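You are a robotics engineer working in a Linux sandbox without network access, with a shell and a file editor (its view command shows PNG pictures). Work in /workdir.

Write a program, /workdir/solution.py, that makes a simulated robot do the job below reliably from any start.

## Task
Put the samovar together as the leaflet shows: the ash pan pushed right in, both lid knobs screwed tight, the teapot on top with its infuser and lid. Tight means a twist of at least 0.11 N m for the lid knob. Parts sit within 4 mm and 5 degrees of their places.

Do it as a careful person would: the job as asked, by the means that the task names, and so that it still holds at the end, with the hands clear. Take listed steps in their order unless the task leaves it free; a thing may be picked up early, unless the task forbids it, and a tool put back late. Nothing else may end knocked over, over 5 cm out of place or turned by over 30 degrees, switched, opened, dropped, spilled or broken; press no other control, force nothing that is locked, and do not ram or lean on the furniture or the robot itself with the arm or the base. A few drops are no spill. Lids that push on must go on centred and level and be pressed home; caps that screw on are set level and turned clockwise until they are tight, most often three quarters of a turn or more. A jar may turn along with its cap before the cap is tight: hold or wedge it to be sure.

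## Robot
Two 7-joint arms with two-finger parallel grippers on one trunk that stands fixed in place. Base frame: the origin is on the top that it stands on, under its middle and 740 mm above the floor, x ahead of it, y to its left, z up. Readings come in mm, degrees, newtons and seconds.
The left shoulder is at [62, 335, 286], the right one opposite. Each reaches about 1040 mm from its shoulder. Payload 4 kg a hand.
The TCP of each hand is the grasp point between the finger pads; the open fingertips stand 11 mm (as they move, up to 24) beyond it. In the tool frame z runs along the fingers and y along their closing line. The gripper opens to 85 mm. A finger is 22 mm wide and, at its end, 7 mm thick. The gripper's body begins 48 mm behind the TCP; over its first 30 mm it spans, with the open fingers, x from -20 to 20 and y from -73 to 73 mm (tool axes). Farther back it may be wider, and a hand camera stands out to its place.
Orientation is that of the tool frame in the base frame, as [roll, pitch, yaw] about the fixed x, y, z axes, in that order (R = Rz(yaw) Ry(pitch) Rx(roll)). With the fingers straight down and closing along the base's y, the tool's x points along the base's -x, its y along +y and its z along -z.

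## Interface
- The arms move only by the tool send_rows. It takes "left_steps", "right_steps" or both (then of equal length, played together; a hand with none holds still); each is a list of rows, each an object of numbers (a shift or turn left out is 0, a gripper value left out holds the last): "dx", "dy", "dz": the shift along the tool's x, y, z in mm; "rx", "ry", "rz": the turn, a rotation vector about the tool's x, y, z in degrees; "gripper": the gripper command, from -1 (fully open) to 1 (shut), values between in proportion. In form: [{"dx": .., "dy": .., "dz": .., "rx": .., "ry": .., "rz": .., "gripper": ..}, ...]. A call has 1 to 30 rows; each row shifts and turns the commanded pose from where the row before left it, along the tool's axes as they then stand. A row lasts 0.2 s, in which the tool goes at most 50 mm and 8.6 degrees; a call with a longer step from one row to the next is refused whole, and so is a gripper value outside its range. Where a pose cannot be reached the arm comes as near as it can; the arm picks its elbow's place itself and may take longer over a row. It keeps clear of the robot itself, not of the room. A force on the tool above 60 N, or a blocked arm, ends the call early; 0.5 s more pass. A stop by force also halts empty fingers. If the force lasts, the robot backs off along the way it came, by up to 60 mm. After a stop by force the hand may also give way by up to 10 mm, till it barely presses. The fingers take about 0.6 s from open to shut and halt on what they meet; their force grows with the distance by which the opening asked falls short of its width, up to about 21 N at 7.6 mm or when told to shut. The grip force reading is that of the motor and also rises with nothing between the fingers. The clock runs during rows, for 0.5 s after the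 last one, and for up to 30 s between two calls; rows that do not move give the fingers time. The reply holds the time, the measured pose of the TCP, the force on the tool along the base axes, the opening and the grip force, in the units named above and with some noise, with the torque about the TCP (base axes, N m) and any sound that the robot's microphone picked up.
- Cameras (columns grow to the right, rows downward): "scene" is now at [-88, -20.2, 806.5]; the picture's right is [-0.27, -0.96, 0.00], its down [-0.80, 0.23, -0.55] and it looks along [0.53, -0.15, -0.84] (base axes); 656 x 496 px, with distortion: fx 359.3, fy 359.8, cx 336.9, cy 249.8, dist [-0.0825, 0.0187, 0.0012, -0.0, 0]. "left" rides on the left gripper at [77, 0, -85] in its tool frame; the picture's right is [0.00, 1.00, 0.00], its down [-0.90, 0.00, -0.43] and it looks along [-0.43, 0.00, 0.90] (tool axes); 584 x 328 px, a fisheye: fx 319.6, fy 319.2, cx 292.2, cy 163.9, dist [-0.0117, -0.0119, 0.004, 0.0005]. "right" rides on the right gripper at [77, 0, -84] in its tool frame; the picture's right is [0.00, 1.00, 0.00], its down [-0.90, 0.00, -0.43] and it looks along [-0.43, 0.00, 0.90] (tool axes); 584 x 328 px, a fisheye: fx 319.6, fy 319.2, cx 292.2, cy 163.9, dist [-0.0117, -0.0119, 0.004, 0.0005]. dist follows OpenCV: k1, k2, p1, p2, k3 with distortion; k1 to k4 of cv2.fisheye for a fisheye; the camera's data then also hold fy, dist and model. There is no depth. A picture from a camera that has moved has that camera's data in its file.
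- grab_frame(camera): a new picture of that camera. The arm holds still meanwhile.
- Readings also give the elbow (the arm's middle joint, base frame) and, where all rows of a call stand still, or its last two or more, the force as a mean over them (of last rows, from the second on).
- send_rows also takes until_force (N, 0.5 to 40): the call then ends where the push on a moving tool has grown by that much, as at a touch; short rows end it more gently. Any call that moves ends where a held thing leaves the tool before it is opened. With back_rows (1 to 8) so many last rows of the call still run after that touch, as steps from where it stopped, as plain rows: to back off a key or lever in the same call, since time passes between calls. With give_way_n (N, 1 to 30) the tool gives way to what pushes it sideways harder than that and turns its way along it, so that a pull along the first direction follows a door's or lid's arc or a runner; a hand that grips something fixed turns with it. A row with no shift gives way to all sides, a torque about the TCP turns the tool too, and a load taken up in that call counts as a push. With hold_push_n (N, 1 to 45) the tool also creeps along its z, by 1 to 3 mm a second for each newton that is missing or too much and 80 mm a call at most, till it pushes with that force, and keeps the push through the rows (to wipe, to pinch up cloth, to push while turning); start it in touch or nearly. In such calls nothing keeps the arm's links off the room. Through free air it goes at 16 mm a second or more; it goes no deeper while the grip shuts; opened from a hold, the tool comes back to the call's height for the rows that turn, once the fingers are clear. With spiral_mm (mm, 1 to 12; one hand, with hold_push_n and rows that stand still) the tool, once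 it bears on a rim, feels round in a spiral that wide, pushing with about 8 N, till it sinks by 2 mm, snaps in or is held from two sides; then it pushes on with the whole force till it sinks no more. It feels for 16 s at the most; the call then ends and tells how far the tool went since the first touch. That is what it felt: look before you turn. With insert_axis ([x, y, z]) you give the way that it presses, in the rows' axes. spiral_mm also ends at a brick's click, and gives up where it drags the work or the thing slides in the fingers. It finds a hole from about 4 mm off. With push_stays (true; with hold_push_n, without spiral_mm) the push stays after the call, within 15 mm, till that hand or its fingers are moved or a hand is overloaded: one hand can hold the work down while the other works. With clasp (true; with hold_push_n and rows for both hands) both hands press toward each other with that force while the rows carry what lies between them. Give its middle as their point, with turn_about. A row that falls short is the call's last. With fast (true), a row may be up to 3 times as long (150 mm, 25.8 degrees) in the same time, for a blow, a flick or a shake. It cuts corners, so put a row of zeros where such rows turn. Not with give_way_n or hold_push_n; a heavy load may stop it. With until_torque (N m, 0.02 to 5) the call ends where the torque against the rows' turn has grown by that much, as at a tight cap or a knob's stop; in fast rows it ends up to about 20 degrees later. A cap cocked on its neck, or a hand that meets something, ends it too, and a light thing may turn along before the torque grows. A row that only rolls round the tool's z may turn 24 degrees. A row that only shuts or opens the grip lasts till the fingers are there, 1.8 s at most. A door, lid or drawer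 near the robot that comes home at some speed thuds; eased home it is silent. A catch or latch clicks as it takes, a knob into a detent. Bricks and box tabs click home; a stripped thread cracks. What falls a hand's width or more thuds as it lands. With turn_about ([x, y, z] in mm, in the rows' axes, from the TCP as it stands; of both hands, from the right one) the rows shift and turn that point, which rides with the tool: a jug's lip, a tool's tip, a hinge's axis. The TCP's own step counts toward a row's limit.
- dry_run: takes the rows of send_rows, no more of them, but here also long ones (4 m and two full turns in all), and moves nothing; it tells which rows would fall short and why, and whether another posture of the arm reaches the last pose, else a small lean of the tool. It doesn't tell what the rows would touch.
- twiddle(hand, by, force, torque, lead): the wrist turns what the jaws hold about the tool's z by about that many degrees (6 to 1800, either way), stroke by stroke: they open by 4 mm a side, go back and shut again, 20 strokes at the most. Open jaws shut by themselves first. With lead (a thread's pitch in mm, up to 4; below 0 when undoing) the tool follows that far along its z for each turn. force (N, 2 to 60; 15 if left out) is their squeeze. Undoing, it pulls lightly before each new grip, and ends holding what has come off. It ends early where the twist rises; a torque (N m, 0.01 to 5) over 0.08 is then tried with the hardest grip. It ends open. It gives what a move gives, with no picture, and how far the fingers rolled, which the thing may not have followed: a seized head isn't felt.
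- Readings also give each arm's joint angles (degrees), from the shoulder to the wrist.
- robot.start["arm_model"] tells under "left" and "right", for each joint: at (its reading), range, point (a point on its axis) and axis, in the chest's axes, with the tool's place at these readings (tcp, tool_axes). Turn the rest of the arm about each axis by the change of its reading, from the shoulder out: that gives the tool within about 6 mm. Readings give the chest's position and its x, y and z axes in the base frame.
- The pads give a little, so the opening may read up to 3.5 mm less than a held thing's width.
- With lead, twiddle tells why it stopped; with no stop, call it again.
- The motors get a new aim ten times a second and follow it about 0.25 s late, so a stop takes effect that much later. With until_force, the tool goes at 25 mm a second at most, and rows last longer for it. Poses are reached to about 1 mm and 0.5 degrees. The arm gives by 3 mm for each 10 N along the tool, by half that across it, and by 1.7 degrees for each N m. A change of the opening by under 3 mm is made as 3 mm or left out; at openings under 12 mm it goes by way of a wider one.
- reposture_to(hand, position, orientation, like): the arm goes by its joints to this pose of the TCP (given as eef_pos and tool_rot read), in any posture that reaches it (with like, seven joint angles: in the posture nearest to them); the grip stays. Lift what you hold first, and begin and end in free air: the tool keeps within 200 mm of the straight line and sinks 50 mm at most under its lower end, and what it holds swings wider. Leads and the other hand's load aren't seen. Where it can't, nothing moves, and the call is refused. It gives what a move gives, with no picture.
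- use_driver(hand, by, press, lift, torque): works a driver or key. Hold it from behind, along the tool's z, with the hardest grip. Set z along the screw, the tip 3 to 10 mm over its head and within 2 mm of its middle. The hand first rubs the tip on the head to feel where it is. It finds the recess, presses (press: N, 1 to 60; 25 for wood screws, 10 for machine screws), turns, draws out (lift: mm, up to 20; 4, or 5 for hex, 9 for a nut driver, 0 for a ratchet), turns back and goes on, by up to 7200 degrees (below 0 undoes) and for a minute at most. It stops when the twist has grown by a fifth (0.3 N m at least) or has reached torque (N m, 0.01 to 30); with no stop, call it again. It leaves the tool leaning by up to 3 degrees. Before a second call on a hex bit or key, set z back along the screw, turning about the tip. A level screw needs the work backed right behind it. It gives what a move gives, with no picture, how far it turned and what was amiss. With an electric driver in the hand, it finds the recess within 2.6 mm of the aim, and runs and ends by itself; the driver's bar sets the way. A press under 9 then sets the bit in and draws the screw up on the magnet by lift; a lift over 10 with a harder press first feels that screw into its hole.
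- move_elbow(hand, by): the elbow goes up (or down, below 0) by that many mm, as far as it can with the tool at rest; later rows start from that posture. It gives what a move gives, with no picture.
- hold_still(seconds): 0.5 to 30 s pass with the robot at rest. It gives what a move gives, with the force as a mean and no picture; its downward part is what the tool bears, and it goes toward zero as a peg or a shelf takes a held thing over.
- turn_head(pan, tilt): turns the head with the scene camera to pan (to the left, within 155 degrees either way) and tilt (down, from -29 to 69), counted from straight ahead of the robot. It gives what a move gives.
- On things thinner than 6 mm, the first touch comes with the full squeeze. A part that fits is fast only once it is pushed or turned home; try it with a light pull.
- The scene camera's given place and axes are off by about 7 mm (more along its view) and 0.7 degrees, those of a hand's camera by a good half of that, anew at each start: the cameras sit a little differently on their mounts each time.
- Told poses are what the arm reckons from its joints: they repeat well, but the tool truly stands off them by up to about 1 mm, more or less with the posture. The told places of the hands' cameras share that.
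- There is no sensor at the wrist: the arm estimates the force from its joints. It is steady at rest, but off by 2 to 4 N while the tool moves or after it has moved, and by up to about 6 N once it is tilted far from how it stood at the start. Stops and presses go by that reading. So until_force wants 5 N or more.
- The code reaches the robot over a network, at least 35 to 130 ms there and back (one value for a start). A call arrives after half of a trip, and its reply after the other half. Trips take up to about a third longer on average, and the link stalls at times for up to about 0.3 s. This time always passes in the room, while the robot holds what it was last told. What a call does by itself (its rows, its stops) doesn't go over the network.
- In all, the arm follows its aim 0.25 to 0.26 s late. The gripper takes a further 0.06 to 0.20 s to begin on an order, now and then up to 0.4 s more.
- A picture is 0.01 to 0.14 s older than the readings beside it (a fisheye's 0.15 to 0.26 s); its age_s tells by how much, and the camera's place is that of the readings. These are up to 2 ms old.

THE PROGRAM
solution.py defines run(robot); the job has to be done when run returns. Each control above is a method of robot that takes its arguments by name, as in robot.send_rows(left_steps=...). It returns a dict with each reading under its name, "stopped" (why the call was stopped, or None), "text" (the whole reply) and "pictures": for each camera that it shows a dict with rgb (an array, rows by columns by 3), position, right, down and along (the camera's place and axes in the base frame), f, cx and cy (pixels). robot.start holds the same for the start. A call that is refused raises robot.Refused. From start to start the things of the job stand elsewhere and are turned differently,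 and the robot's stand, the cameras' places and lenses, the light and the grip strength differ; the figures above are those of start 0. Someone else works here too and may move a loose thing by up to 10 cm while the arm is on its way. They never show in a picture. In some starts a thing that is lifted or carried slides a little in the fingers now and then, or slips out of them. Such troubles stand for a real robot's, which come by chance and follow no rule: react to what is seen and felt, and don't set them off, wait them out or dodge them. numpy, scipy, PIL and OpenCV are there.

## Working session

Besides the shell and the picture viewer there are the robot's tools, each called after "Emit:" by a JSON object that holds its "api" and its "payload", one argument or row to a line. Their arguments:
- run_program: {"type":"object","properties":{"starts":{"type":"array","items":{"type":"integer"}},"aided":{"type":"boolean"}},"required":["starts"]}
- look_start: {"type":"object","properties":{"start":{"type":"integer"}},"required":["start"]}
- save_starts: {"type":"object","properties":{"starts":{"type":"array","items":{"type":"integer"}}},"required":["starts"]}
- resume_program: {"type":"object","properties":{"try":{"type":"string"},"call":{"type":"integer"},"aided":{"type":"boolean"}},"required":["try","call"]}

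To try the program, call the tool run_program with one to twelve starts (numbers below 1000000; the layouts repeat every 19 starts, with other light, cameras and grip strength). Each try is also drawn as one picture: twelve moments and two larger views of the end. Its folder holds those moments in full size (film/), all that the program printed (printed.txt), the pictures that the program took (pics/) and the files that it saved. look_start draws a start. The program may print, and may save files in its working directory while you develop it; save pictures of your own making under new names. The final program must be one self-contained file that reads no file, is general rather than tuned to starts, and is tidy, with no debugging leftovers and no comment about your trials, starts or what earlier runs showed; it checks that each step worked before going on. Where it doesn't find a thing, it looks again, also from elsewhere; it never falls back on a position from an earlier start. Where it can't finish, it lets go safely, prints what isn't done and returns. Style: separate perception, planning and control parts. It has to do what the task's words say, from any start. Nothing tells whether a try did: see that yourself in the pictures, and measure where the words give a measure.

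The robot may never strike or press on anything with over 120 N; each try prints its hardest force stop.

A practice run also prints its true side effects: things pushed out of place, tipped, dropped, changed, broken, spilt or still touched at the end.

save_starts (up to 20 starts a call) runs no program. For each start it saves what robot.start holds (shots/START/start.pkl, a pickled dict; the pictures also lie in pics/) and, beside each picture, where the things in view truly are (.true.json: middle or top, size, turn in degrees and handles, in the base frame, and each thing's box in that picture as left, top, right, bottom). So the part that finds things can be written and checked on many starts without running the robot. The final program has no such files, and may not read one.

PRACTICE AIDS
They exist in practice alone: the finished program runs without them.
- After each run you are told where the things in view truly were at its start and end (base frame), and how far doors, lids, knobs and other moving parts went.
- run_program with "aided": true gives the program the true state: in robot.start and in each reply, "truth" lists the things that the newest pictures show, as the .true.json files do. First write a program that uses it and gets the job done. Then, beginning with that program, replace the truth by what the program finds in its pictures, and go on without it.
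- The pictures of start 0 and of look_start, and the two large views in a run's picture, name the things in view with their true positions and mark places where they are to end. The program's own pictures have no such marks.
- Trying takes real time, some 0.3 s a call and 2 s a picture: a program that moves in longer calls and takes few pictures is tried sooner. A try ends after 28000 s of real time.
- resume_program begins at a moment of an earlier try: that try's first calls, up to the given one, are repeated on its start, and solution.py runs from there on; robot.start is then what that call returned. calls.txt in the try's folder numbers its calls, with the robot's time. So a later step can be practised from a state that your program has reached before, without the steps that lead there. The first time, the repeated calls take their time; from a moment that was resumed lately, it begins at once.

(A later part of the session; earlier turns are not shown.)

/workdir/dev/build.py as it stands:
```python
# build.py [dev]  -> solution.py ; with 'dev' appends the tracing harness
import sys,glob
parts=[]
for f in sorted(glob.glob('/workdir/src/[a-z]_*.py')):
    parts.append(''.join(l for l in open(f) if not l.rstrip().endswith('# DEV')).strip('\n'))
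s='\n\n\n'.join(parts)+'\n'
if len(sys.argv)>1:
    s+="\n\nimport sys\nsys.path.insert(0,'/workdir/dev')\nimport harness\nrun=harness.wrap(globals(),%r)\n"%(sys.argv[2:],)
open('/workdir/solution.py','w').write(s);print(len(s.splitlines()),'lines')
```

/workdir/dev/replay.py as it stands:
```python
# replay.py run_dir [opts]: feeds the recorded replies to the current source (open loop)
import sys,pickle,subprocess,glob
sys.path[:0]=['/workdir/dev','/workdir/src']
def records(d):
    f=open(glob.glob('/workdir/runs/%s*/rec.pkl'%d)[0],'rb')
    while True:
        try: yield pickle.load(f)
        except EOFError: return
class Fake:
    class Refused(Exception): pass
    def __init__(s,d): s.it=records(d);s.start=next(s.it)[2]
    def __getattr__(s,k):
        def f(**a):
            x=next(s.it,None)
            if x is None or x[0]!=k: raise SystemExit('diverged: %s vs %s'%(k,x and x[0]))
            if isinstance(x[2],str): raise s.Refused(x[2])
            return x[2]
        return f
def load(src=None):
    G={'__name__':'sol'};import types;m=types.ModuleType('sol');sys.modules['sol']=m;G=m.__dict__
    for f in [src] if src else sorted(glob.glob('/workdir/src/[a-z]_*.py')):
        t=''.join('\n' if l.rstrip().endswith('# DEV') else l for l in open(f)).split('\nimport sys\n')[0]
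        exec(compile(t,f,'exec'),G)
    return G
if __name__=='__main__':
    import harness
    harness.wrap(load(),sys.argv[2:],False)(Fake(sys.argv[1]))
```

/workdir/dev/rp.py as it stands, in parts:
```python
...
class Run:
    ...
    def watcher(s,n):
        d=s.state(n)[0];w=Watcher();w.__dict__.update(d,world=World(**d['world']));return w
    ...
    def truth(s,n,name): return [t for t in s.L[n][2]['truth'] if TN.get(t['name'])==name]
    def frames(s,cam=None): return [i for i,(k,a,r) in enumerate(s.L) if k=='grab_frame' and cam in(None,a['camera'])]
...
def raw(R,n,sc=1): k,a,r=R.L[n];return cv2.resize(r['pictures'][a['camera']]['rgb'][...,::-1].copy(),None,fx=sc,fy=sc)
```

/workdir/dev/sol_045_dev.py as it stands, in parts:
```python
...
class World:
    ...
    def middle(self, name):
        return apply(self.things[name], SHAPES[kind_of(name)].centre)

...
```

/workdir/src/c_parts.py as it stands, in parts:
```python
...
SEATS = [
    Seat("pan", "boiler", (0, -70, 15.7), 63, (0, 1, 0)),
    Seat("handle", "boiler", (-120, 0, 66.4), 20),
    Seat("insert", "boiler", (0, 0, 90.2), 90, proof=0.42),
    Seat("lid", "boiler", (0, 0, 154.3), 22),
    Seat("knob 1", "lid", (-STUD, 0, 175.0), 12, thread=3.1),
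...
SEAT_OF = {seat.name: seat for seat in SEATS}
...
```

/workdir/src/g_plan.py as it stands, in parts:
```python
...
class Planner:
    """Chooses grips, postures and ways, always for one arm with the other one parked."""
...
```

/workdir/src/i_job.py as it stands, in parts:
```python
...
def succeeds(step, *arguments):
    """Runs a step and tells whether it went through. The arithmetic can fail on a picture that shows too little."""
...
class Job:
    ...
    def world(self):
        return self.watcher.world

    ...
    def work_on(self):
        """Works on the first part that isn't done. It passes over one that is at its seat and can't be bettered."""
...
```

View /tmp/m.png

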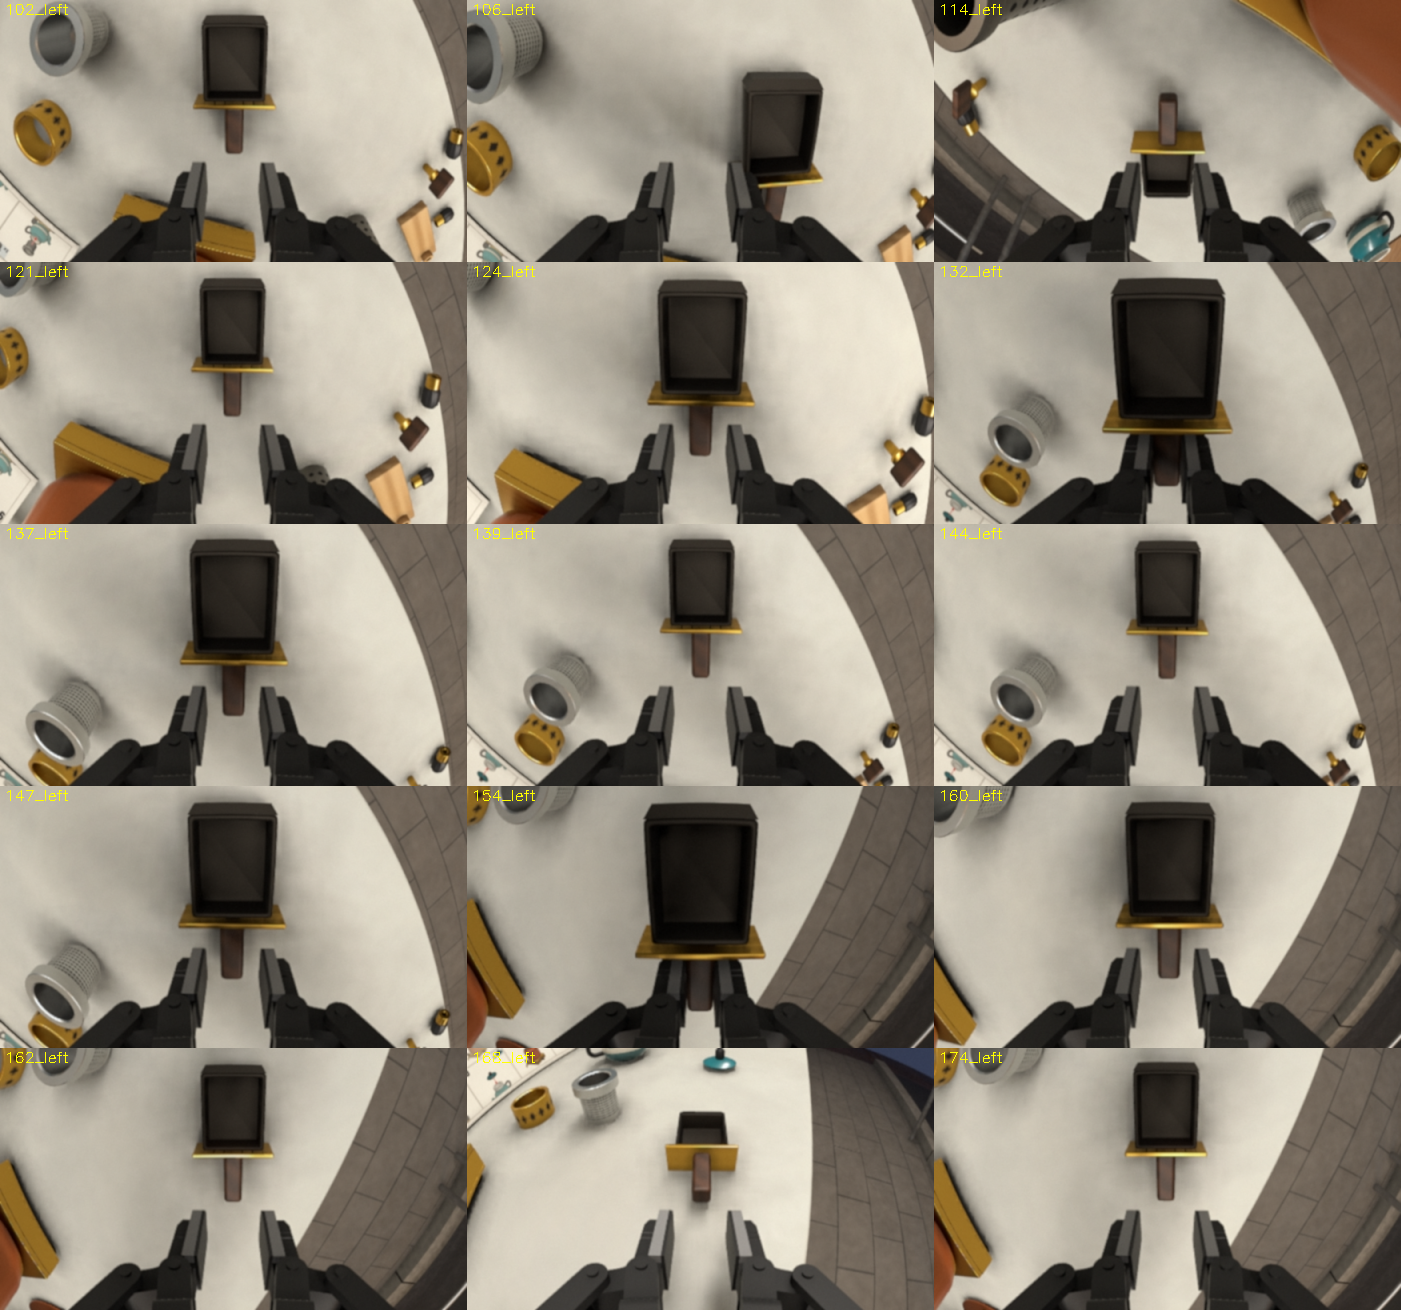

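```bash
cd /workdir && cat > dev/panonly.py <<'EOF'
# practice only: ends after the pan
def _as(j):
    j.done=set(SEAT_OF)-{'pan'}
    if any(succeeds(j.survey) for _ in range(3)): j.work_on()
Job.assemble=_as
_sh=Planner.shunt
_in=[]
def _shunt(p,w,seats,q):
    if _in: return _sh(p,w,seats,q)
    _in.append(1)
    try: return _sh(p,w,SEATS,q)
    finally: _in.pop()
Planner.shunt=_shunt
EOF
python3 dev/build.py dev /workdir/dev/panonly.py; cat src/f_watch.py
```

```text
2948 lines
from f_vision import *  # DEV

NAMES = ["boiler", "block"] + [seat.name for seat in SEATS]
HAND_MOUNT = np.array([2.5, 2.5, 4.5, 0.4, 0.4, 0.4])
HEAD_MOUNT = np.array([6, 6, 9, 0.8, 0.8, 0.8])


class Watcher:
    """Keeps the world up to date from pictures."""

    def __init__(self):
        self.world = World()
        self.mounts, self.whites = {}, {}
        self.grain = {}  # for each thing, the size of a pixel where it was last measured
        self.lost, self.fallen, self.supposed = set(), set(), set()
        self.vacant = np.empty((0, 3))  # places where a thing was looked for in vain; only a close look may overrule that
        self.drawings = 0.0  # how many of the leaflet's drawings were made out
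        self.spots = np.mgrid[-200:1200:35, -900:900:35, 12:13].reshape(3, -1).T.astype(float)
        self.searched = np.zeros(len(self.spots), bool)

    def picture(self, camera, data, bodies):
        """A picture with the robot masked out. Each body holds an arm's balls, its tool's pose and its opening."""
        picture = Picture(camera, data, self.mounts.get(camera, np.eye(4)))
        for hand, (balls, tool, opening) in bodies.items():
            picture.hide_balls(balls[:14] if hand == camera else balls)
            if hand == camera:
                picture.tool, picture.opening = tool, opening
                if hand not in self.mounts:
                    self.mounts[hand] = shift_to_pads([picture])
                    picture.T = picture.told @ self.mounts[hand]
                picture.hide_fingers()
        if self.world.table is not None:
            picture.balance(self.world, self.whites.get(camera))
            self.whites[camera] = picture.white
        return picture

    def missing(self):
        return [name for name in NAMES[1:] if name not in self.world.things or name in self.lost]

    def note(self, picture, name, T):
        self.world.things[name] = T
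        self.grain[name] = picture.pixel_size(self.world.middle(name))
        self.lost.discard(name)
        self.supposed.discard(name)

    def doubt(self, name):
        """Has the next close look make out anew which way up a thing lies."""
        self.grain[name] = max(self.grain[name], 1.0)

    def lose(self, name):
        self.lost.add(name)
        self.world.fitted.discard(name)
        self.fallen.add(kind_of(name))
        self.searched[:] = False

    def suppose_seated(self, name, T):
        """Has the next look at a part's seat tell whether it is there, at about that pose."""
        self.world.things[name] = T
        self.world.fitted.add(name)
        self.supposed.add(name)
        self.lost.discard(name)

    def read_room(self, pictures):
        """Finds the table, the larger things, the leaflet and the wall."""
        world = self.world
        world.table = find_table([picture for picture in pictures if picture.camera == "scene"])
        for picture in pictures:
            picture.balance(world)
            wanted = [name for name in ("boiler", "lid") if name not in world.things]
            for name, T in discover(picture, world, wanted).items() if wanted else ():
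                self.note(picture, name, T)
        self.drawings, world.things["leaflet"] = find_leaflet(pictures, world)
        world.things["wall"] = wall_behind(world.table, world.things["leaflet"])

    def sight_boiler(self, picture):
        """Finds the boiler anew, before anything is fitted to it."""
        found = discover(picture, World(table=self.world.table), ["boiler"])
        if found and picture.pixel_size(found["boiler"][:3, 3]) < 0.8 * self.grain.get("boiler", np.inf):
            self.note(picture, "boiler", found["boiler"])
        return bool(found)

    def calibrate_hand(self, pictures):
        """Finds how a hand's camera sits on its mount from several views of the boiler, and which way that faces."""
        bare = World(table=self.world.table)
        mount = self.mounts[pictures[0].camera] @ shift_to_pads(pictures)
        for picture in pictures:
            picture.T = picture.told @ mount
            picture.hide_fingers()
        evidences = [Evidence(picture, bare) for picture in pictures]
        boiler = [Group(["boiler"], self.world.things["boiler"], (8, 8, 0, 0, 0, 5))]
        things = adjust(pictures, {"boiler": boiler[0].pivot}, boiler, (12, 6), HAND_MOUNT)
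        T = best_facing(evidences, bare.changed(**things), things["boiler"])
        things = adjust(pictures, {"boiler": T}, boiler, (6, 4, 2), HAND_MOUNT)
        if np.median([judge(picture, things, "boiler").quality for picture in pictures]) < 0.45:
            raise Trouble("the views of the boiler don't agree")
        self.mounts[pictures[0].camera] = inverse(pictures[0].told) @ pictures[0].T
        self.note(pictures[-1], "boiler", things["boiler"])

    def calibrate_head(self, pictures):
        """Finds how the scene camera sits from the things that the hands have seen; forgets what only it has seen."""
        picture, world = pictures[-1], self.world
        found = discover(picture, World(table=world.table), ["boiler"])
        if found:
            ways = [apply(T, (0, 0, 120)) - picture.eye for T in (found["boiler"], world.things["boiler"])]
            picture.T = pose(picture.eye, swing(*ways) @ picture.T[:3, :3])
        self.world = world = world.changed(**{name: None for name, grain in self.grain.items() if grain > 1.8})
        adjust([picture], world.things, [Group(list(set(NAMES) & set(world.things)), np.eye(4), np.zeros(6))], (6, 3, 2), HEAD_MOUNT)
        self.mounts["scene"] = inverse(picture.told) @ picture.T
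        for each in pictures:
            each.T = each.told @ self.mounts["scene"]

    def review(self, picture):
        """Checks the loose things that a picture shows, and looks in it for those that are missing."""
        world, absent, sought = self.world, set(), self.missing()
        if Faces(picture, {"boiler": world.things["boiler"]}, "boiler").share > 0.6:
            things, verdict = self.fit_samovar(picture, world)
            across = np.cross((things["boiler"] - world.things["boiler"])[:3, 3], unit(world.middle("boiler") - picture.eye))
            if verdict.share > 0.4 and (verdict.quality < 0.25 or np.linalg.norm(across) > 10):
                self.lose("boiler")
                raise Trouble("the samovar is not where it was")
        for name in set(NAMES[1:]) - {*world.fitted, *sought}:
            finer = self.grain[name] / picture.pixel_size(world.middle(name))
            if Faces(picture, world.things, name).share > (0.35 if finer > 1.5 else 0.6):
                things = adjust([picture], world.things, [level_group(world, name, 3, 4)], (4, 2))
                verdict = judge(picture, things, name)
                if world.middle(name)[2] > MOAT[2]:
                    verdict = verdict.tinged
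                if verdict.quality < 0.3:
                    absent.add(name)
                if name in absent or finer > 1.5 or (finer > 0.8 and not verdict.found):
                    sought.append(name)
                elif finer > 0.8:
                    self.note(picture, name, things[name])
        found = discover(picture, world.changed(**dict.fromkeys(sought)), sought, self.fallen) if sought else {}
        for name, T in found.items():
            middle = apply(T, SHAPES[kind_of(name)].centre)
            if picture.camera != "scene" or not (cdist([middle], self.vacant) < 20).any():
                alikes = [each for each in sought if kind_of(each) == kind_of(name)]
                name = min(alikes, key=lambda each: self.strangeness(each, middle, each in absent))
                self.note(picture, name, T)
                sought.remove(name)
        for name in absent.intersection(sought):
            self.vacant = np.vstack([self.vacant, world.middle(name)])
            self.lose(name)
        spots, rays = self.spots, unit(self.spots - picture.eye)
        distance = np.linalg.norm(spots - picture.eye, axis=1)
        self.searched |= picture.shows(spots) & (distance < 520) & (cast_all(world.things, picture.eye, rays)[0] > distance - 40)

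    def strangeness(self, name, middle, absent):
        """How unlikely it is that the thing seen there is the one of that name."""
        if name not in self.world.things:
            return 60.0
        distance = np.linalg.norm(middle - self.world.middle(name))
        return min(distance, 50.0) if absent or name in self.lost else distance

    def spot_to_search(self, name):
        """Where to look next for a thing; None when all of the table has been searched."""
        left = ~self.searched & (self.world.inside_table(self.spots) > 0)
        left &= self.world.changed(**{name: None}).room(self.spots[:, None], 0.0) > 5
        if not left.any():
            return None
        likely = self.world.middle(name if name in self.world.things else "boiler")
        spots = self.spots[left]
        worth = np.exp(-cdist(spots, spots, "sqeuclidean") / 130 ** 2) @ np.exp(-np.linalg.norm(spots - likely, axis=1) / 150)
        return spots[worth.argmax()]

    def give_up_on(self, spot):
        self.searched |= np.linalg.norm(self.spots - spot, axis=1) < 80

    def measure(self, pictures, name):
        """Measures a part from close by."""
        world, kind = self.world, kind_of(name)
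        if kind == "lid" and "knob" not in map(kind_of, world.fitted):
            world.things[name] = turned_to_studs(pictures, world.things[name])
        if name in world.fitted:
            return self.inspect(pictures, SEAT_OF[name])
        T = world.things[name]
        steady = T[2, 2] > 0.999 and abs(T[2, 3]) < 1
        group = Group([name], pose(world.middle(name)), (3, 3, 0, 0, 0, 6) if steady else (3, 3, 1.5, 3, 3, 6))
        things = adjust(pictures, world.things, [group], (6, 3, 2))
        if steady and kind == "handle":  # it is so short that the least disagreement between pictures would turn it
            things = adjust(pictures[-1:], things, [group], (3, 2))
        verdicts = [judge(picture, things, name) for picture in pictures]
        if world.middle(name)[2] > MOAT[2]:
            verdicts = [verdict.tinged for verdict in verdicts]
        if not any(verdict.found for verdict in verdicts) or any(v.share > 0.5 and v.quality < 0.3 for v in verdicts):
            self.lose(name)
            raise Trouble(f"the {kind} is not where it was")
        self.note(pictures[-1], name, things[name])

    def fit_samovar(self, picture, world, focus=None):
        """The things of a world with its samovar laid on the picture, most closely about a point, and how well it lies."""
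        names = list(world.samovar())
        groups = [Group(names, world.things["boiler"], (5, 5, 0, 0, 0, 3))]
        for loose in world.fitted & {"lid", "teapot"}:
            play = 0.0 if "ring" in names else 0.5
            knobs = [name for name in world.fitted if SEAT_OF[name].thread and SEAT_OF[name].on == loose]
            groups.append(Group([loose, *knobs], world.things[loose], (play, play, 0, 0, 0, 4)))
        things = adjust([picture], world.things, groups, (7, 3))
        if focus is not None:
            things = adjust([picture], things, [Group(names, pose(focus), (0.7, 0.7, 0, 0, 0, 0), 45.0)], (2,))
        return things, judge_together(picture, things, names)

    def follow_samovar(self, picture, focus=None):
        """Measures the boiler and all that is fitted to it, if the picture shows enough of them."""
        things, verdict = self.fit_samovar(picture, self.world, focus)
        in_view = verdict.share > 0.28
        if in_view and verdict.refuted:
            self.lose("boiler")
            raise Trouble("the samovar is not where it was")
        if in_view or (verdict.edges > 0.5 and gap(things["boiler"], self.world.things["boiler"])[0] < 3):
            self.world.things.update(things)

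    def follow_turn(self, picture, point):
        """Measures how the samovar has turned about the point at which it was gripped."""
        names = list(self.world.samovar())
        things = adjust([picture], self.world.things, [Group(names, pose(point), (0.7, 0.7, 0, 0, 0, 3))], (7, 3, 2))
        if judge_together(picture, things, names).quality > 0.35:
            self.world.things.update(things)

    def sight_samovar(self, picture):
        """Looks for the samovar near where it was, and tells whether it was found."""
        world, T = self.world, self.world.things["boiler"]
        evidence = Evidence(picture, world.changed(**dict.fromkeys(world.samovar())))
        for step, count in (10, 14), (3, 6), (1.5, 3):
            T = moved(T, evidence.slide_group(world.samovar(T), step, count)[1])
        T = self.fit_samovar(picture, world.changed(**world.samovar(T)))[0]["boiler"]
        things, verdict = self.fit_samovar(picture, world.changed(**world.samovar(best_facing([evidence], world, T))))
        if verdict.found:
            world.things.update(things)
        return verdict.found

    def sight_on_samovar(self, pictures, name):
        """Looks for a part that has come to lie in the open boiler or on top of it."""
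        world = self.world.changed(**{name: None})
        trials = [(0.0, T, Group([name], pose(apply(T, SHAPES[kind_of(name)].centre)), (3, 3, 3, 5, 5, 5)))
                  for picture in pictures for T in poses_on_samovar(picture, world, kind_of(name))]
        merit, T = best_fit(pictures, world.things, name, trials)
        self.last = merit, T  # DEV
        if merit > 0.3 and np.mean([judge(picture, {**world.things, name: T}, name).tinged.quality for picture in pictures]) > 0.47:
            self.note(pictures[-1], name, T)

    def in_fingers(self, picture, name, tool, held):
        """How the part in the fingers lies in the tool's frame, given that it may have sunk or swung between them."""
        pads, T = frame(apply(tool, 15 * Z), tool[:3, 1], -Z), tool @ held
        sunk, swung = (Group([name], pads, (4, 0, 0.4, 4 * (name in ("lid", "teapot")), 0, angle)) for angle in (0, 8))
        trials = [(0.1 * bool(drop), moved(T, drop * pads[:3, 0]), sunk) for drop in (0, 5, 10, 15, -5)]
        trials += [(0.15 + 0.05 * bool(drop or angle), pads @ shift(drop) @ turn(Z, angle) @ inverse(pads) @ T, swung)
                   for drop in (0, 6) for angle in (0, 12, -12, 25, -25)]
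        merit, seen = best_fit([picture], self.world.things, name, trials, 0.8)
        return inverse(tool) @ seen if merit > 0.35 else held

    def inspect(self, pictures, seat):
        """Measures a part at its seat, as level if that explains the pictures."""
        world, name = self.world, seat.name
        goal, pivot = world.goal(seat), pose(world.middle(name))
        T, level = upright(world.things[name], goal[2, 3]), Group([name], pivot, (2, 2, 0, 0, 0, 4))
        if name == "pan":
            starts = [goal @ shift(y=-out) for out in range(0, 60, 6)]
        elif name in world.threaded:
            starts = [world.things["lid"] @ turn(Z, yaw) @ inverse(world.things["lid"]) @ goal for yaw in range(16, -70, -8)]
        elif REPEATS[kind_of(name)] < ROUND:
            starts = [T @ turn(Z, sign * yaw) for yaw in (4, 8, 13, 20) for sign in (1, -1)]
        else:
            starts = [goal]
        merit, T = best_fit(pictures, world.things, name, [(0.0, T, level)] + [(0.03, each, level) for each in starts], 0.85)
        anyhow = Group([name], pivot, (2, 2, 2, 4, 4, 4))
        askew = best_fit(pictures, world.things, name, [(0.15, each, anyhow) for each in (T, moved(goal, 5 * Z), world.things[name])], 0.85)
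        merit, T = max((merit, T), askew, key=first)
        if merit < (seat.proof if name in self.supposed else 0.2):
            self.lose("boiler" if name in world.threaded else name)
            raise Trouble(f"the {name} is not at its seat")
        self.note(pictures[-1], name, T)
        if seat.thread and world.is_fast(seat):
            world.turn_lid_with(seat)
```

Emit:
{"api": "run_program", "payload": {
  "starts": [2010,2003,2002,2011],
  "aided": true
}}

```text
start 2010: the program ran to its end; ended at 348 s after 153 calls; force stops 0; side effects: none; picture: runs/051_start2010/film.png
truly, at the start (base frame, mm): samovar boiler middle [239.0, 234.0, 90.0], turned -40.0 degrees; ash pan middle [517.0, 152.0, 14.0], turned -88.0 degrees; tap handle middle [437.0, -73.0, 24.0], turned 66.0 degrees; charcoal insert middle [356.0, 5.0, 51.0], turned 12.0 degrees; boiler lid middle [164.0, 11.0, 16.0], turned 44.0 degrees; teapot ring middle [475.0, 339.0, 16.0], turned -88.0 degrees; enamel teapot middle [643.0, 455.0, 36.0], turned -173.0 degrees; tea infuser middle [563.0, 273.0, 26.0], turned 159.0 degrees; teapot lid middle [756.0, 323.0, 16.0], turned -100.0 degrees; lid knob middle [349.0, -162.0, 11.0], turned 122.0 degrees; lid knob middle [472.0, -102.0, 11.0], turned 12.0 degrees; samovar leaflet middle [378.0, 578.0, 133.0], turned 42.0 degrees; small parts block middle [311.0, -134.0, 15.0], turned 42.0 degrees
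truly, at the end (base frame, mm): samovar boiler middle [282.0, 236.0, 90.0], turned -20.0 degrees; ash pan middle [301.0, 165.0, 30.0], turned -20.0 degrees; tap handle middle [437.0, -73.0, 24.0], turned 66.0 degrees; charcoal insert middle [356.0, 5.0, 51.0], turned 12.0 degrees; boiler lid middle [164.0, 11.0, 16.0], turned 44.0 degrees; teapot ring middle [475.0, 339.0, 16.0], turned -88.0 degrees; enamel teapot middle [643.0, 455.0, 36.0], turned -173.0 degrees; tea infuser middle [563.0, 273.0, 26.0], turned 159.0 degrees; teapot lid middle [756.0, 323.0, 16.0], turned -100.0 degrees; lid knob middle [349.0, -162.0, 11.0], turned 122.0 degrees; lid knob middle [472.0, -102.0, 11.0], turned 12.0 degrees; samovar leaflet middle [378.0, 578.0, 133.0], turned 42.0 degrees
153 The samovar is assembled.
153 END real 479 s

start 2003: the program ran to its end; ended at 236 s after 101 calls; force stops 0; side effects: none; picture: runs/051_start2003/film.png
truly, at the start (base frame, mm): samovar boiler middle [324.0, 82.0, 90.0], turned 41.0 degrees; ash pan middle [505.0, 77.0, 14.0], turned -45.0 degrees; tap handle middle [333.0, -284.0, 24.0], turned 103.0 degrees; charcoal insert middle [343.0, -86.0, 51.0], turned 74.0 degrees; boiler lid middle [126.0, -138.0, 16.0], turned -105.0 degrees; teapot ring middle [470.0, 252.0, 16.0], turned -10.0 degrees; enamel teapot middle [626.0, 421.0, 36.0], turned 3.0 degrees; tea infuser middle [561.0, 171.0, 26.0], turned -3.0 degrees; teapot lid middle [800.0, 300.0, 16.0], turned 62.0 degrees; lid knob middle [361.0, -237.0, 11.0], turned 159.0 degrees; lid knob middle [485.0, -167.0, 11.0], turned -70.0 degrees; small parts block middle [362.0, -171.0, 15.0], turned 44.0 degrees; samovar leaflet middle [341.0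, 510.0, 133.0], turned 48.0 degrees
truly, at the end (base frame, mm): samovar boiler middle [317.0, 91.0, 90.0], turned 41.0 degrees; ash pan middle [389.0, 73.0, 29.0], turned 41.0 degrees; tap handle middle [333.0, -284.0, 24.0], turned 103.0 degrees; charcoal insert middle [343.0, -86.0, 51.0], turned 74.0 degrees; boiler lid middle [126.0, -138.0, 16.0], turned -105.0 degrees; teapot ring middle [470.0, 252.0, 16.0], turned -10.0 degrees; enamel teapot middle [626.0, 421.0, 36.0], turned 3.0 degrees; tea infuser middle [561.0, 171.0, 26.0], turned -3.0 degrees; teapot lid middle [800.0, 300.0, 16.0], turned 62.0 degrees; lid knob middle [361.0, -237.0, 11.0], turned 159.0 degrees; lid knob middle [485.0, -167.0, 11.0], turned -70.0 degrees; samovar leaflet middle [341.0, 510.0, 133.0], turned 48.0 degrees
101 The samovar is assembled.
101 END real 318 s

start 2002: the program ran to its end; ended at 386 s after 166 calls; force stops 0; side effects: none; picture: runs/051_start2002/film.png
truly, at the start (base frame, mm): samovar boiler middle [396.0, 111.0, 90.0], turned -136.0 degrees; ash pan middle [628.0, 140.0, 14.0], turned 49.0 degrees; tap handle middle [267.0, -232.0, 24.0], turned -136.0 degrees; charcoal insert middle [306.0, 201.0, 51.0], turned 58.0 degrees; boiler lid middle [153.0, -98.0, 16.0], turned 78.0 degrees; teapot ring middle [212.0, 183.0, 16.0], turned -136.0 degrees; enamel teapot middle [585.0, 487.0, 36.0], turned -2.0 degrees; tea infuser middle [603.0, 281.0, 26.0], turned -14.0 degrees; teapot lid middle [837.0, 385.0, 16.0], turned -161.0 degrees; lid knob middle [448.0, -136.0, 11.0], turned -119.0 degrees; lid knob middle [498.0, -30.0, 11.0], turned -11.0 degrees; small parts block middle [379.0, -135.0, 15.0], turned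 48.0 degrees; samovar leaflet middle [373.0, 596.0, 133.0], turned 58.0 degrees
truly, at the end (base frame, mm): samovar boiler middle [359.0, 104.0, 90.0], turned -111.0 degrees; ash pan middle [287.0, 86.0, 30.0], turned -111.0 degrees; tap handle middle [267.0, -232.0, 24.0], turned -136.0 degrees; charcoal insert middle [306.0, 201.0, 51.0], turned 58.0 degrees; boiler lid middle [153.0, -98.0, 16.0], turned 78.0 degrees; teapot ring middle [212.0, 183.0, 16.0], turned -136.0 degrees; enamel teapot middle [585.0, 487.0, 36.0], turned -2.0 degrees; tea infuser middle [603.0, 281.0, 26.0], turned -14.0 degrees; teapot lid middle [837.0, 385.0, 16.0], turned -161.0 degrees; lid knob middle [448.0, -136.0, 11.0], turned -119.0 degrees; lid knob middle [498.0, -30.0, 11.0], turned -11.0 degrees; samovar leaflet middle [373.0, 596.0, 133.0], turned 58.0 degrees
63 the pan lies otherwise than planned
69 the pan lies otherwise than planned
78 the pan is not where it was
85 the pan lies otherwise than planned
166 The samovar is assembled.
166 END real 496 s

start 2011: the program ran to its end; ended at 245 s after 105 calls; force stops 0; side effects: none; picture: runs/051_start2011/film.png
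truly, at the start (base frame, mm): samovar boiler middle [272.0, 172.0, 90.0], turned 141.0 degrees; ash pan middle [450.0, 226.0, 14.0], turned -19.0 degrees; tap handle middle [474.0, 111.0, 24.0], turned -25.0 degrees; charcoal insert middle [448.0, -14.0, 51.0], turned -99.0 degrees; boiler lid middle [104.0, -140.0, 16.0], turned -66.0 degrees; teapot ring middle [648.0, 210.0, 16.0], turned 88.0 degrees; enamel teapot middle [503.0, 505.0, 36.0], turned -124.0 degrees; tea infuser middle [612.0, 326.0, 26.0], turned 108.0 degrees; teapot lid middle [749.0, 422.0, 16.0], turned -145.0 degrees; lid knob middle [252.0, -46.0, 11.0], turned -80.0 degrees; lid knob middle [345.0, 15.0, 11.0], turned 156.0 degrees; small parts block middle [317.0, -81.0, 15.0], turned 50.0 degrees; samovar leaflet middle [251.0, 638.0, 133.0], turned 59.0 degrees
truly, at the end (base frame, mm): samovar boiler middle [269.0, 167.0, 90.0], turned 141.0 degrees; ash pan middle [274.0, 241.0, 30.0], turned 141.0 degrees; tap handle middle [474.0, 111.0, 24.0], turned -25.0 degrees; charcoal insert middle [448.0, -14.0, 51.0], turned -99.0 degrees; boiler lid middle [104.0, -140.0, 16.0], turned -66.0 degrees; teapot ring middle [648.0, 210.0, 16.0], turned 88.0 degrees; enamel teapot middle [503.0, 505.0, 36.0], turned -124.0 degrees; tea infuser middle [612.0, 326.0, 26.0], turned 108.0 degrees; teapot lid middle [749.0, 422.0, 16.0], turned -145.0 degrees; lid knob middle [252.0, -46.0, 11.0], turned -80.0 degrees; lid knob middle [345.0, 15.0, 11.0], turned 156.0 degrees; samovar leaflet middle [251.0, 638.0, 133.0], turned 59.0 degrees
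52 (left hand): the held thing left the tool; the comma
57 there is no way to bring the pan to its seat
105 The samovar is assembled.
105 END real 316 s
```

```bash
cd /workdir && W=200 dev/log 051_start2010 28 153 | grep -v "send \|repo "; echo; W=200 dev/log 051_start2002 28 166 | grep -v "send \|repo "; cat dev/rp.py
```

```text
[28 t82] mount scene [-3.35 -0.03 -22.14 0.06 0.35 0.]
[28 t82] room [1312. 864.] drawings 10.6 [381. 573.] <leaflet [2.6 -4.9 3.9] yaw -0.0 tilt 0.0/0> <boiler est-true [0.7 -0.7 -0.] yaw -0.4 tilt 0.0/0>
[28 t82] review scene changed ['block new', 'teapot new', 'pan new', 'ring new', 'insert new', 'potlid new', 'handle new', 'knob 1 new', 'infuser new', 'knob 2 new'] missing []
[28 t82] mount scene [1.23 -2.43 -19.91 -0.15 -0.01 -0.]
[28 t82] review scene changed ['teapot new', 'potlid new'] missing []
[28 t82] STATE pan
[29 t82] SHUNT right [30.47 25.92 -0. -0. -0. 0.]
[33 t105] samovar moved [0.43 0.26 0.25] 0.94/0.79/0.93 <boiler [1.1 -0.9 -0.] yaw -0.1 tilt 0.0/0> 
[35 t107] samovar moved [-0.1 0.16 -0.01] 0.90/0.77/0.94 <boiler [1.1 -0.7 -0.] yaw -0.1 tilt 0.0/0> 
[52 t132] sight samovar scene True 1.00/0.75/0.86 <boiler [0.4 -0.7 0.] yaw 0.0 tilt 0.0/0>
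[52 t132] LOOK AT [295.48 201.67 180.]
[55 t138] sight samovar left True 1.00/0.83/0.91 <boiler [1.4 -1. 0.] yaw 0.4 tilt 0.0/0>
[55 t138] STATE pan
[56 t138] SHUNT left [9.96 38.74 -0. 0. -0. 0.]
[59 t145] samovar moved [-0.07 -0.15 0.07] 0.94/0.75/0.97 <boiler [1.3 -1.2 -0.] yaw 0.5 tilt 0.0/0> 
[61 t147] samovar moved [-0.44 -0.03 1.05] 0.89/0.73/0.96 <boiler [0.5 -1.6 -0.] yaw 1.5 tilt 0.0/0> 
[78 t171] sight samovar scene True 1.00/0.77/0.88 <boiler [0.2 -0.3 0.] yaw -0.3 tilt 0.0/0>
[78 t171] LOOK AT [318.7 214.2 180.]
[81 t177] sight samovar left True 1.00/0.83/0.91 <boiler [1.5 -0.6 0.] yaw 0.1 tilt 0.0/0>
[81 t177] STATE pan
[82 t177] TAKE pan left table [596. 150.] lean 0 w 14 cost 9 [22. 34. -0. 99. 0. 46. -24.] [18. 46. -0. 77. 0. 57. -18.]
[89 t222] measure pan [518.7 152.4 13.9] 1.00/0.75/0.98 1.00/0.72/0.98 <pan [1.7 0.4 -0.1] yaw -0.3 tilt 0.0/0>
[96 t230] in fingers pan [-0. 0.34 -0.84 -0. -0. 0.] 0.94/0.63/0.96 op 13.9 <pan [1.3 0.5 0.2] yaw 0.1 tilt 0.1/0>
[103 t237] measure pan [625.1 150. 13.9] 1.00/0.73/0.98 1.00/0.75/0.99 <pan [1.1 0. -0.1] yaw 0.0 tilt 0.0/0>
[103 t237] STATE pan
[104 t237] TAKE pan right seat lean -30 w 14 cost 94 [55. 52. 0. 74. 37. 42. 100.] [19. 37. -54. 134. 114. 26. 82.]
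[110 t280] review right changed ['potlid 7'] missing []
[113 t283] measure pan [626.7 149.2 13.9] 1.00/0.68/0.96 0.70/0.64/0.93 <pan [2.7 -0.8 -0.1] yaw -0.8 tilt 0.0/0>
[124 t301] samovar moved [1.48 2.27 -0.35] 0.19/0.85/0.85 <boiler [3.7 1.2 0.] yaw -0.2 tilt 0.0/0> 
[128 t308] samovar moved [-1.35 -1.87 1.32] 0.94/0.80/0.93 <boiler [1.5 -1. 0.] yaw 1.1 tilt 0.0/0> 
[130 t310] samovar moved [-0.32 -0.19 -0.04] 0.89/0.78/0.94 <boiler [1.1 -1. 0.] yaw 1.1 tilt 0.0/0> 
[135 t316] samovar moved [0. -0. -0.] 0.03/0.58/0.62 <boiler [1.4 -1.1 0.] yaw 0.4 tilt 0.0/0> 
[142 t329] pan short -2.4
[149 t335] samovar moved [1.52 0.25 -0.29] 0.41/0.86/0.85 <boiler [2.1 -1.2 0.] yaw 0.1 tilt 0.0/0> 
[149 t335] inspect pan None off [-0.69 -0.91 -0. 0. -0. -0.2] 0.58/0.69/0.95 0.71/0.56/0.94 <pan [1.5 -1.1 -0.4] yaw -0.1 tilt 0.0/0>
[153 t348] The samovar is assembled.
[153 t348] END real 479 s

[29 t80] mount scene [2.5 1.37 9.35 0.1 -0.6 0.01]
[29 t80] room [1304. 864.] drawings 9.2 [374. 597.] <leaflet [0.8 1.2 3.9] yaw -0.0 tilt 0.0/0> <boiler est-true [-0.3 -1.1 0.] yaw -0.3 tilt 0.0/0>
[29 t80] review scene changed ['block new', 'teapot new', 'ring new', 'pan new', 'insert new', 'potlid new', 'handle new', 'knob 1 new', 'infuser new', 'knob 2 new'] missing []
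[29 t80] mount scene [1.18 0.9 11.22 0.03 -0.48 -0.18]
[29 t80] review scene changed ['teapot new', 'potlid new'] missing []
[29 t80] STATE pan
[30 t80] SHUNT right [39.99 0.92 -0. 0. -0. 37.]
[33 t101] samovar moved [0.13 -0.01 0.04] 0.95/0.77/0.95 <boiler [-0.4 -1.1 0.] yaw -0.3 tilt 0.0/0> 
[35 t104] samovar moved [-0.53 -0.31 -0.03] 0.89/0.69/0.95 <boiler [-0.2 -0.6 -0.] yaw -0.3 tilt 0.0/0> 
[51 t128] sight samovar scene True 1.00/0.75/0.86 <boiler [-0.9 -1. -0.] yaw 0.2 tilt 0.0/0>
[51 t128] LOOK AT [333.16 65.66 180.]
[54 t134] sight samovar right True 1.00/0.85/0.90 <boiler [0.2 -1. -0.] yaw 0.4 tilt 0.0/0>
[54 t134] STATE pan
[55 t134] TAKE pan left table [515. 149.] lean 0 w 14 cost 23 [25. 53. 12. 60. -10. 68. -153.] [21. 37. -0. 95. 0. 48. -142.]
[63 t161] review left changed ['pan 41'] missing []
[63 t161] Trouble: the pan lies otherwise than planned
[63 t161] STATE pan
[64 t161] TAKE pan left table [500. 146.] lean 0 w 14 cost 13 [15. 42. -0. 84. 0. 54. 25.] [23. 36. -0. 97. 0. 47. -113.]
[69 t181] review left changed ['pan 42'] missing []
[69 t181] Trouble: the pan lies otherwise than planned
[69 t181] STATE pan
[70 t181] TAKE pan left table [515. 149.] lean 0 w 14 cost 12 [25. 54. 12. 60. -10. 68. -153.] [21. 37. -0. 95. 0. 48. -142.]
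[78 t200] Trouble: the pan is not where it was
[79 t201] STATE pan
[80 t201] review scene changed ['pan 73'] missing []
[80 t201] TAKE pan left table [500. 162.] lean 150 w 14 cost 118 [25. 69. 0. 31. 6. 102. 16.] [60. 63. 34. 67. 18. 93. -127.]
[85 t230] Trouble: the pan lies otherwise than planned
[85 t230] STATE pan
[86 t230] TAKE pan left table [515. 149.] lean 0 w 14 cost 12 [28. 44. 14. 79. -11. 58. -151.] [21. 37. -0. 95. 0. 48. -142.]
[94 t253] measure pan [558.6 158. 13.9] 0.94/0.79/0.97 0.94/0.74/0.92 <pan [0.6 -0. -0.1] yaw 0.1 tilt 0.0/0>
[101 t261] in fingers pan [-0. -0.09 0.29 0. 0. 0.] 0.85/0.76/0.92 op 14.1 <pan [0.6 -0.3 0.6] yaw 0.1 tilt 0.3/0>
[108 t269] measure pan [500.6 175.1 13.9] 0.94/0.77/0.94 0.97/0.80/0.96 <pan [0.6 0.1 -0.1] yaw 0.1 tilt 0.0/0>
[108 t269] STATE pan
[109 t269] TAKE pan right seat lean 45 w 14 cost 71 [12. 66. -22. 58. -27. 66. 110.] [93. 52. -13. 85. 47. 80. -148.]
[119 t295] measure pan [499.9 174.2 13.9] 1.00/0.81/0.95 1.00/0.81/0.95 <pan [-0.1 -0.8 -0.1] yaw 0.2 tilt 0.0/0>
[131 t323] in fingers pan [-0.45 -0.07 0.45 0. -0. -0.] 0.96/0.51/0.79 op 14.1 <pan [-0.2 0.2 2.4] yaw -0.4 tilt 0.1/4>
[131 t323] samovar moved [-0.07 0.36 -0.01] 0.32/0.87/0.90 <boiler [0.5 -1.1 -0.] yaw 0.3 tilt 0.0/0> 
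[135 t330] samovar moved [-0.35 -0.22 -0.32] 0.92/0.81/0.97 <boiler [0.7 -0.8 0.] yaw 0.0 tilt 0.0/0> 
[137 t332] samovar moved [0.09 -0.2 1.01] 0.87/0.77/0.97 <boiler [-0.2 -0.5 0.] yaw 1.0 tilt 0.0/0> 
[142 t338] in fingers pan [-0.55 0.04 0.55 -0. -0. 0.] 0.96/0.51/0.84 op 14.1 <pan [-0.5 0.1 2.1] yaw -0.3 tilt 0.1/4>
[142 t338] samovar moved [-0.4 -0.51 -0.63] 0.21/0.90/0.71 <boiler [0.4 -0.5 -0.] yaw 0.1 tilt 0.0/0> 
[152 t357] pan short 0.9
[159 t364] samovar moved [-1.12 0.36 0.21] 0.44/0.83/0.90 <boiler [0.1 -1. -0.] yaw 0.4 tilt 0.0/0> 
[159 t364] inspect pan None off [0.08 -1.15 0. -0. 0. 0.12] 0.38/0.65/0.92 0.42/0.62/0.90 <pan [0.5 -1.1 -0.4] yaw 0.5 tilt 0.0/0>
[166 t386] The samovar is assembled.
[166 t386] END real 496 s
# helpers to rebuild pictures of a recorded run: R=Run('019'); w=R.watcher(n); p=R.pic(n,w)
import sys;sys.path[:0]=['/workdir/dev','/workdir/src']
from vt import *
from i_job import *
from replay import records
import glob,re
from harness import NAMES as TN
class Run:
    def __init__(s,d):
        s.d=glob.glob('/workdir/runs/%s*'%d)[0];s.L=list(records(d));s.rig=Rig(type('R',(),{'start':s.L[0][2]}))
    def state(s,n):
        k=max(k for k in (int(re.findall(r'state(\d+)',f)[0]) for f in glob.glob(s.d+'/state*.pkl')) if k<=n)
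        return pickle.load(open(s.d+'/state%d.pkl'%k,'rb'))
    def watcher(s,n):
        d=s.state(n)[0];w=Watcher();w.__dict__.update(d,world=World(**d['world']));return w
    def at(s,n):
        s.rig.reading=[r for k,a,r in s.L[:n+1] if not isinstance(r,str) and 'left_eef_pos' in r][-1];return s.rig
    def pic(s,n,w):
        k,a,r=s.L[n];return w.picture(a['camera'],r['pictures'][a['camera']],s.at(n).bodies())
    def truth(s,n,name): return [t for t in s.L[n][2]['truth'] if TN.get(t['name'])==name]
    def frames(s,cam=None): return [i for i,(k,a,r) in enumerate(s.L) if k=='grab_frame' and cam in(None,a['camera'])]
    def cases(s,kind=None):
        f=open(s.d+'/cases.pkl','rb')
        while True:
            try: k,ns,a,d=pickle.load(f)
            except EOFError: return
            if kind in(None,k): yield k,ns,a,d
    def case(s,c):
        k,ns,a,d=copy.deepcopy(c);w=Watcher();w.__dict__.update({x:y for x,y in d.items() if y is not None},world=World(**d['world']))
        return w,[s.pic(n,w) for n in ns],a
def vec(T): return np.r_[T[:3,3],rotvec(T[:3,:3])]
def raw(R,n,sc=1): k,a,r=R.L[n];return cv2.resize(r['pictures'][a['camera']]['rgb'][...,::-1].copy(),None,fx=sc,fy=sc)
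```

```bash
cd /workdir && cat dev/vt.py; cat > /tmp/a.py <<'EOF'
from rp import *
R=Run('051_start2002');ims=[]
for n in [f for f in R.frames() if 55<=f<=94]:
    print(n,R.L[n][1],[(t['centre'],t['yaw']) for t in R.truth(n,'pan')])
    w=R.watcher(n);T=w.world.things['pan'];print('   est',w.world.middle('pan').round(),T[:3,1].round(2),T[:3,2].round(2),w.grain['pan'],w.fallen)
    if R.L[n][1]['camera']!='scene':
        im=raw(R,n);cv2.putText(im,str(n),(5,20),0,.6,(0,255,255));ims.append(im)
while len(ims)%2: ims.append(ims[0]*0)
cv2.imwrite('/tmp/m.png',np.vstack([np.hstack(ims[i:i+2]) for i in range(0,len(ims),2)]))
EOF
dev/py /tmp/a.py
```

```text
# vision test helpers
from tw import *
from f_vision import *
import warnings;warnings.simplefilter('ignore')
np.set_printoptions(suppress=True,linewidth=200,precision=2)
tabs=pickle.load(open('/workdir/dev/tables.pkl','rb'))
def start(s): return pickle.load(open(f'/workdir/shots/{s}/start.pkl','rb'))
def masked(cam,data,A,q,op,tool=None,mount=np.eye(4)):
    p=Picture(cam,data,mount)
    for h in HANDS:
        b=A[h].balls(q[h],op[h])
        if h==cam:
            p.hide_balls(b[:14]);p.range[p.outline_of(fingers_shape(op[h]),tool if tool is not None else A[h].tool_pose(q[h]),5)]=0
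        else: p.hide_balls(b)
    return p
def start_pic(s,cam):
    st=start(s);A=arms_of(st)
    return masked(cam,st['pictures'][cam],A,{h:np.array(st[h+'_joint angles']) for h in HANDS},{h:85. for h in HANDS})
def overlay(p,things,names=None,sc=2,col=(0,255,0)):
    im=cv2.resize((255*p.rgb[...,::-1]**.8).astype(np.uint8),None,fx=sc,fy=sc,interpolation=cv2.INTER_CUBIC)
    im[cv2.resize(p.open.astype(np.uint8),None,fx=sc,fy=sc,interpolation=0)==0,0]=120
    for n in names or things:
        if n in('mast','wall','head'): continue
        e=Edges(p,things,n)
        for u,w in zip((e.pixels+.5)*sc-.5,e.worth): cv2.circle(im,(int(u[0]*16),int(u[1]*16)),10,col if w>.2 else (255,0,255),-1,cv2.LINE_AA,4)
    return im
def crop(p,things,n,S=300,txt=''):
    sh=SHAPES[kind_of(n)];T=things[n];e=Edges(p,things,n)
    P=p.project(apply(T,sh.hull));c=(P.max(0)+P.min(0))/2;h=(P.max(0)-P.min(0)).max()*.6+4;sc=S/2/h
    M=np.array([[sc,0,S/2-sc*c[0]],[0,sc,S/2-sc*c[1]]])
    im=cv2.warpAffine((255*p.rgb[...,::-1]**.7).astype(np.uint8),M,(S,S),flags=cv2.INTER_CUBIC)
    for u,w in zip(e.pixels@M[:,:2].T+M[:,2],e.worth): cv2.circle(im,(int(u[0]*16),int(u[1]*16)),13,(0,255,0) if w>.2 else (255,0,255),-1,cv2.LINE_AA,4)
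    for i,t in enumerate(txt.split('\n')): cv2.putText(im,t,(3,13+14*i),0,.45,(0,0,0),3);cv2.putText(im,t,(3,13+14*i),0,.45,(0,255,255),1)
    return im
def sheet(ims,cols,out='/tmp/m.png'):
    H=max(i.shape[0] for i in ims);W=max(i.shape[1] for i in ims)
    ims=[cv2.copyMakeBorder(i,0,H-i.shape[0],0,W-i.shape[1],0) for i in ims];ims=ims+[ims[0]*0]*(-len(ims)%cols)
    cv2.imwrite(out,np.vstack([np.hstack(ims[i:i+cols]) for i in range(0,len(ims),cols)]))
55 {'camera': 'scene'} [([628.0, 140.0, 14.0], 49.0)]
   est [628. 140.  14.] [-0.76  0.65  0.  ] [0. 0. 1.] 1.6670364158403337 {'boiler'}
63 {'camera': 'left'} [([628.0, 140.0, 14.0], 49.0)]
   est [597. 167.  14.] [ 0.76 -0.65  0.  ] [-0.  0.  1.] 0.5428190245356243 {'boiler'}
64 {'camera': 'scene'} [([628.0, 140.0, 14.0], 49.0)]
   est [597. 167.  14.] [ 0.76 -0.65  0.  ] [-0.  0.  1.] 0.5428190245356243 {'boiler'}
69 {'camera': 'left'} [([628.0, 140.0, 14.0], 49.0)]
   est [630. 140.  14.] [-0.76  0.65  0.  ] [ 0. -0.  1.] 0.541939384810087 {'boiler'}
70 {'camera': 'scene'} [([628.0, 140.0, 14.0], 49.0)]
   est [630. 140.  14.] [-0.76  0.65  0.  ] [ 0. -0.  1.] 0.541939384810087 {'boiler'}
75 {'camera': 'left'} [([628.0, 140.0, 14.0], 49.0)]
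   est [630. 140.  14.] [-0.76  0.65  0.  ] [ 0. -0.  1.] 0.541939384810087 {'boiler'}
78 {'camera': 'left'} [([558.0, 158.0, 14.0], 49.0)]
   est [630. 140.  14.] [-0.76  0.65  0.  ] [ 0. -0.  1.] 0.541939384810087 {'boiler'}
80 {'camera': 'scene'} [([558.0, 158.0, 14.0], 49.0)]
   est [629. 140.  14.] [-0.76  0.65  0.  ] [ 0. -0.  1.] 0.5563945686447617 {'pan', 'boiler'}
85 {'camera': 'left'} [([558.0, 158.0, 14.0], 49.0)]
   est [560. 157.  14.] [-0.76  0.65 -0.  ] [-0.  0.  1.] 0.6496249130286904 {'pan', 'boiler'}
86 {'camera': 'scene'} [([558.0, 158.0, 14.0], 49.0)]
   est [560. 157.  14.] [-0.76  0.65 -0.  ] [-0.  0.  1.] 0.6496249130286904 {'pan', 'boiler'}
91 {'camera': 'left'} [([558.0, 158.0, 14.0], 49.0)]
   est [560. 157.  14.] [-0.76  0.65 -0.  ] [-0.  0.  1.] 0.6496249130286904 {'pan', 'boiler'}
94 {'camera': 'left'} [([558.0, 158.0, 14.0], 49.0)]
   est [560. 157.  14.] [-0.76  0.65 -0.  ] [-0.  0.  1.] 0.6496249130286904 {'pan', 'boiler'}
```

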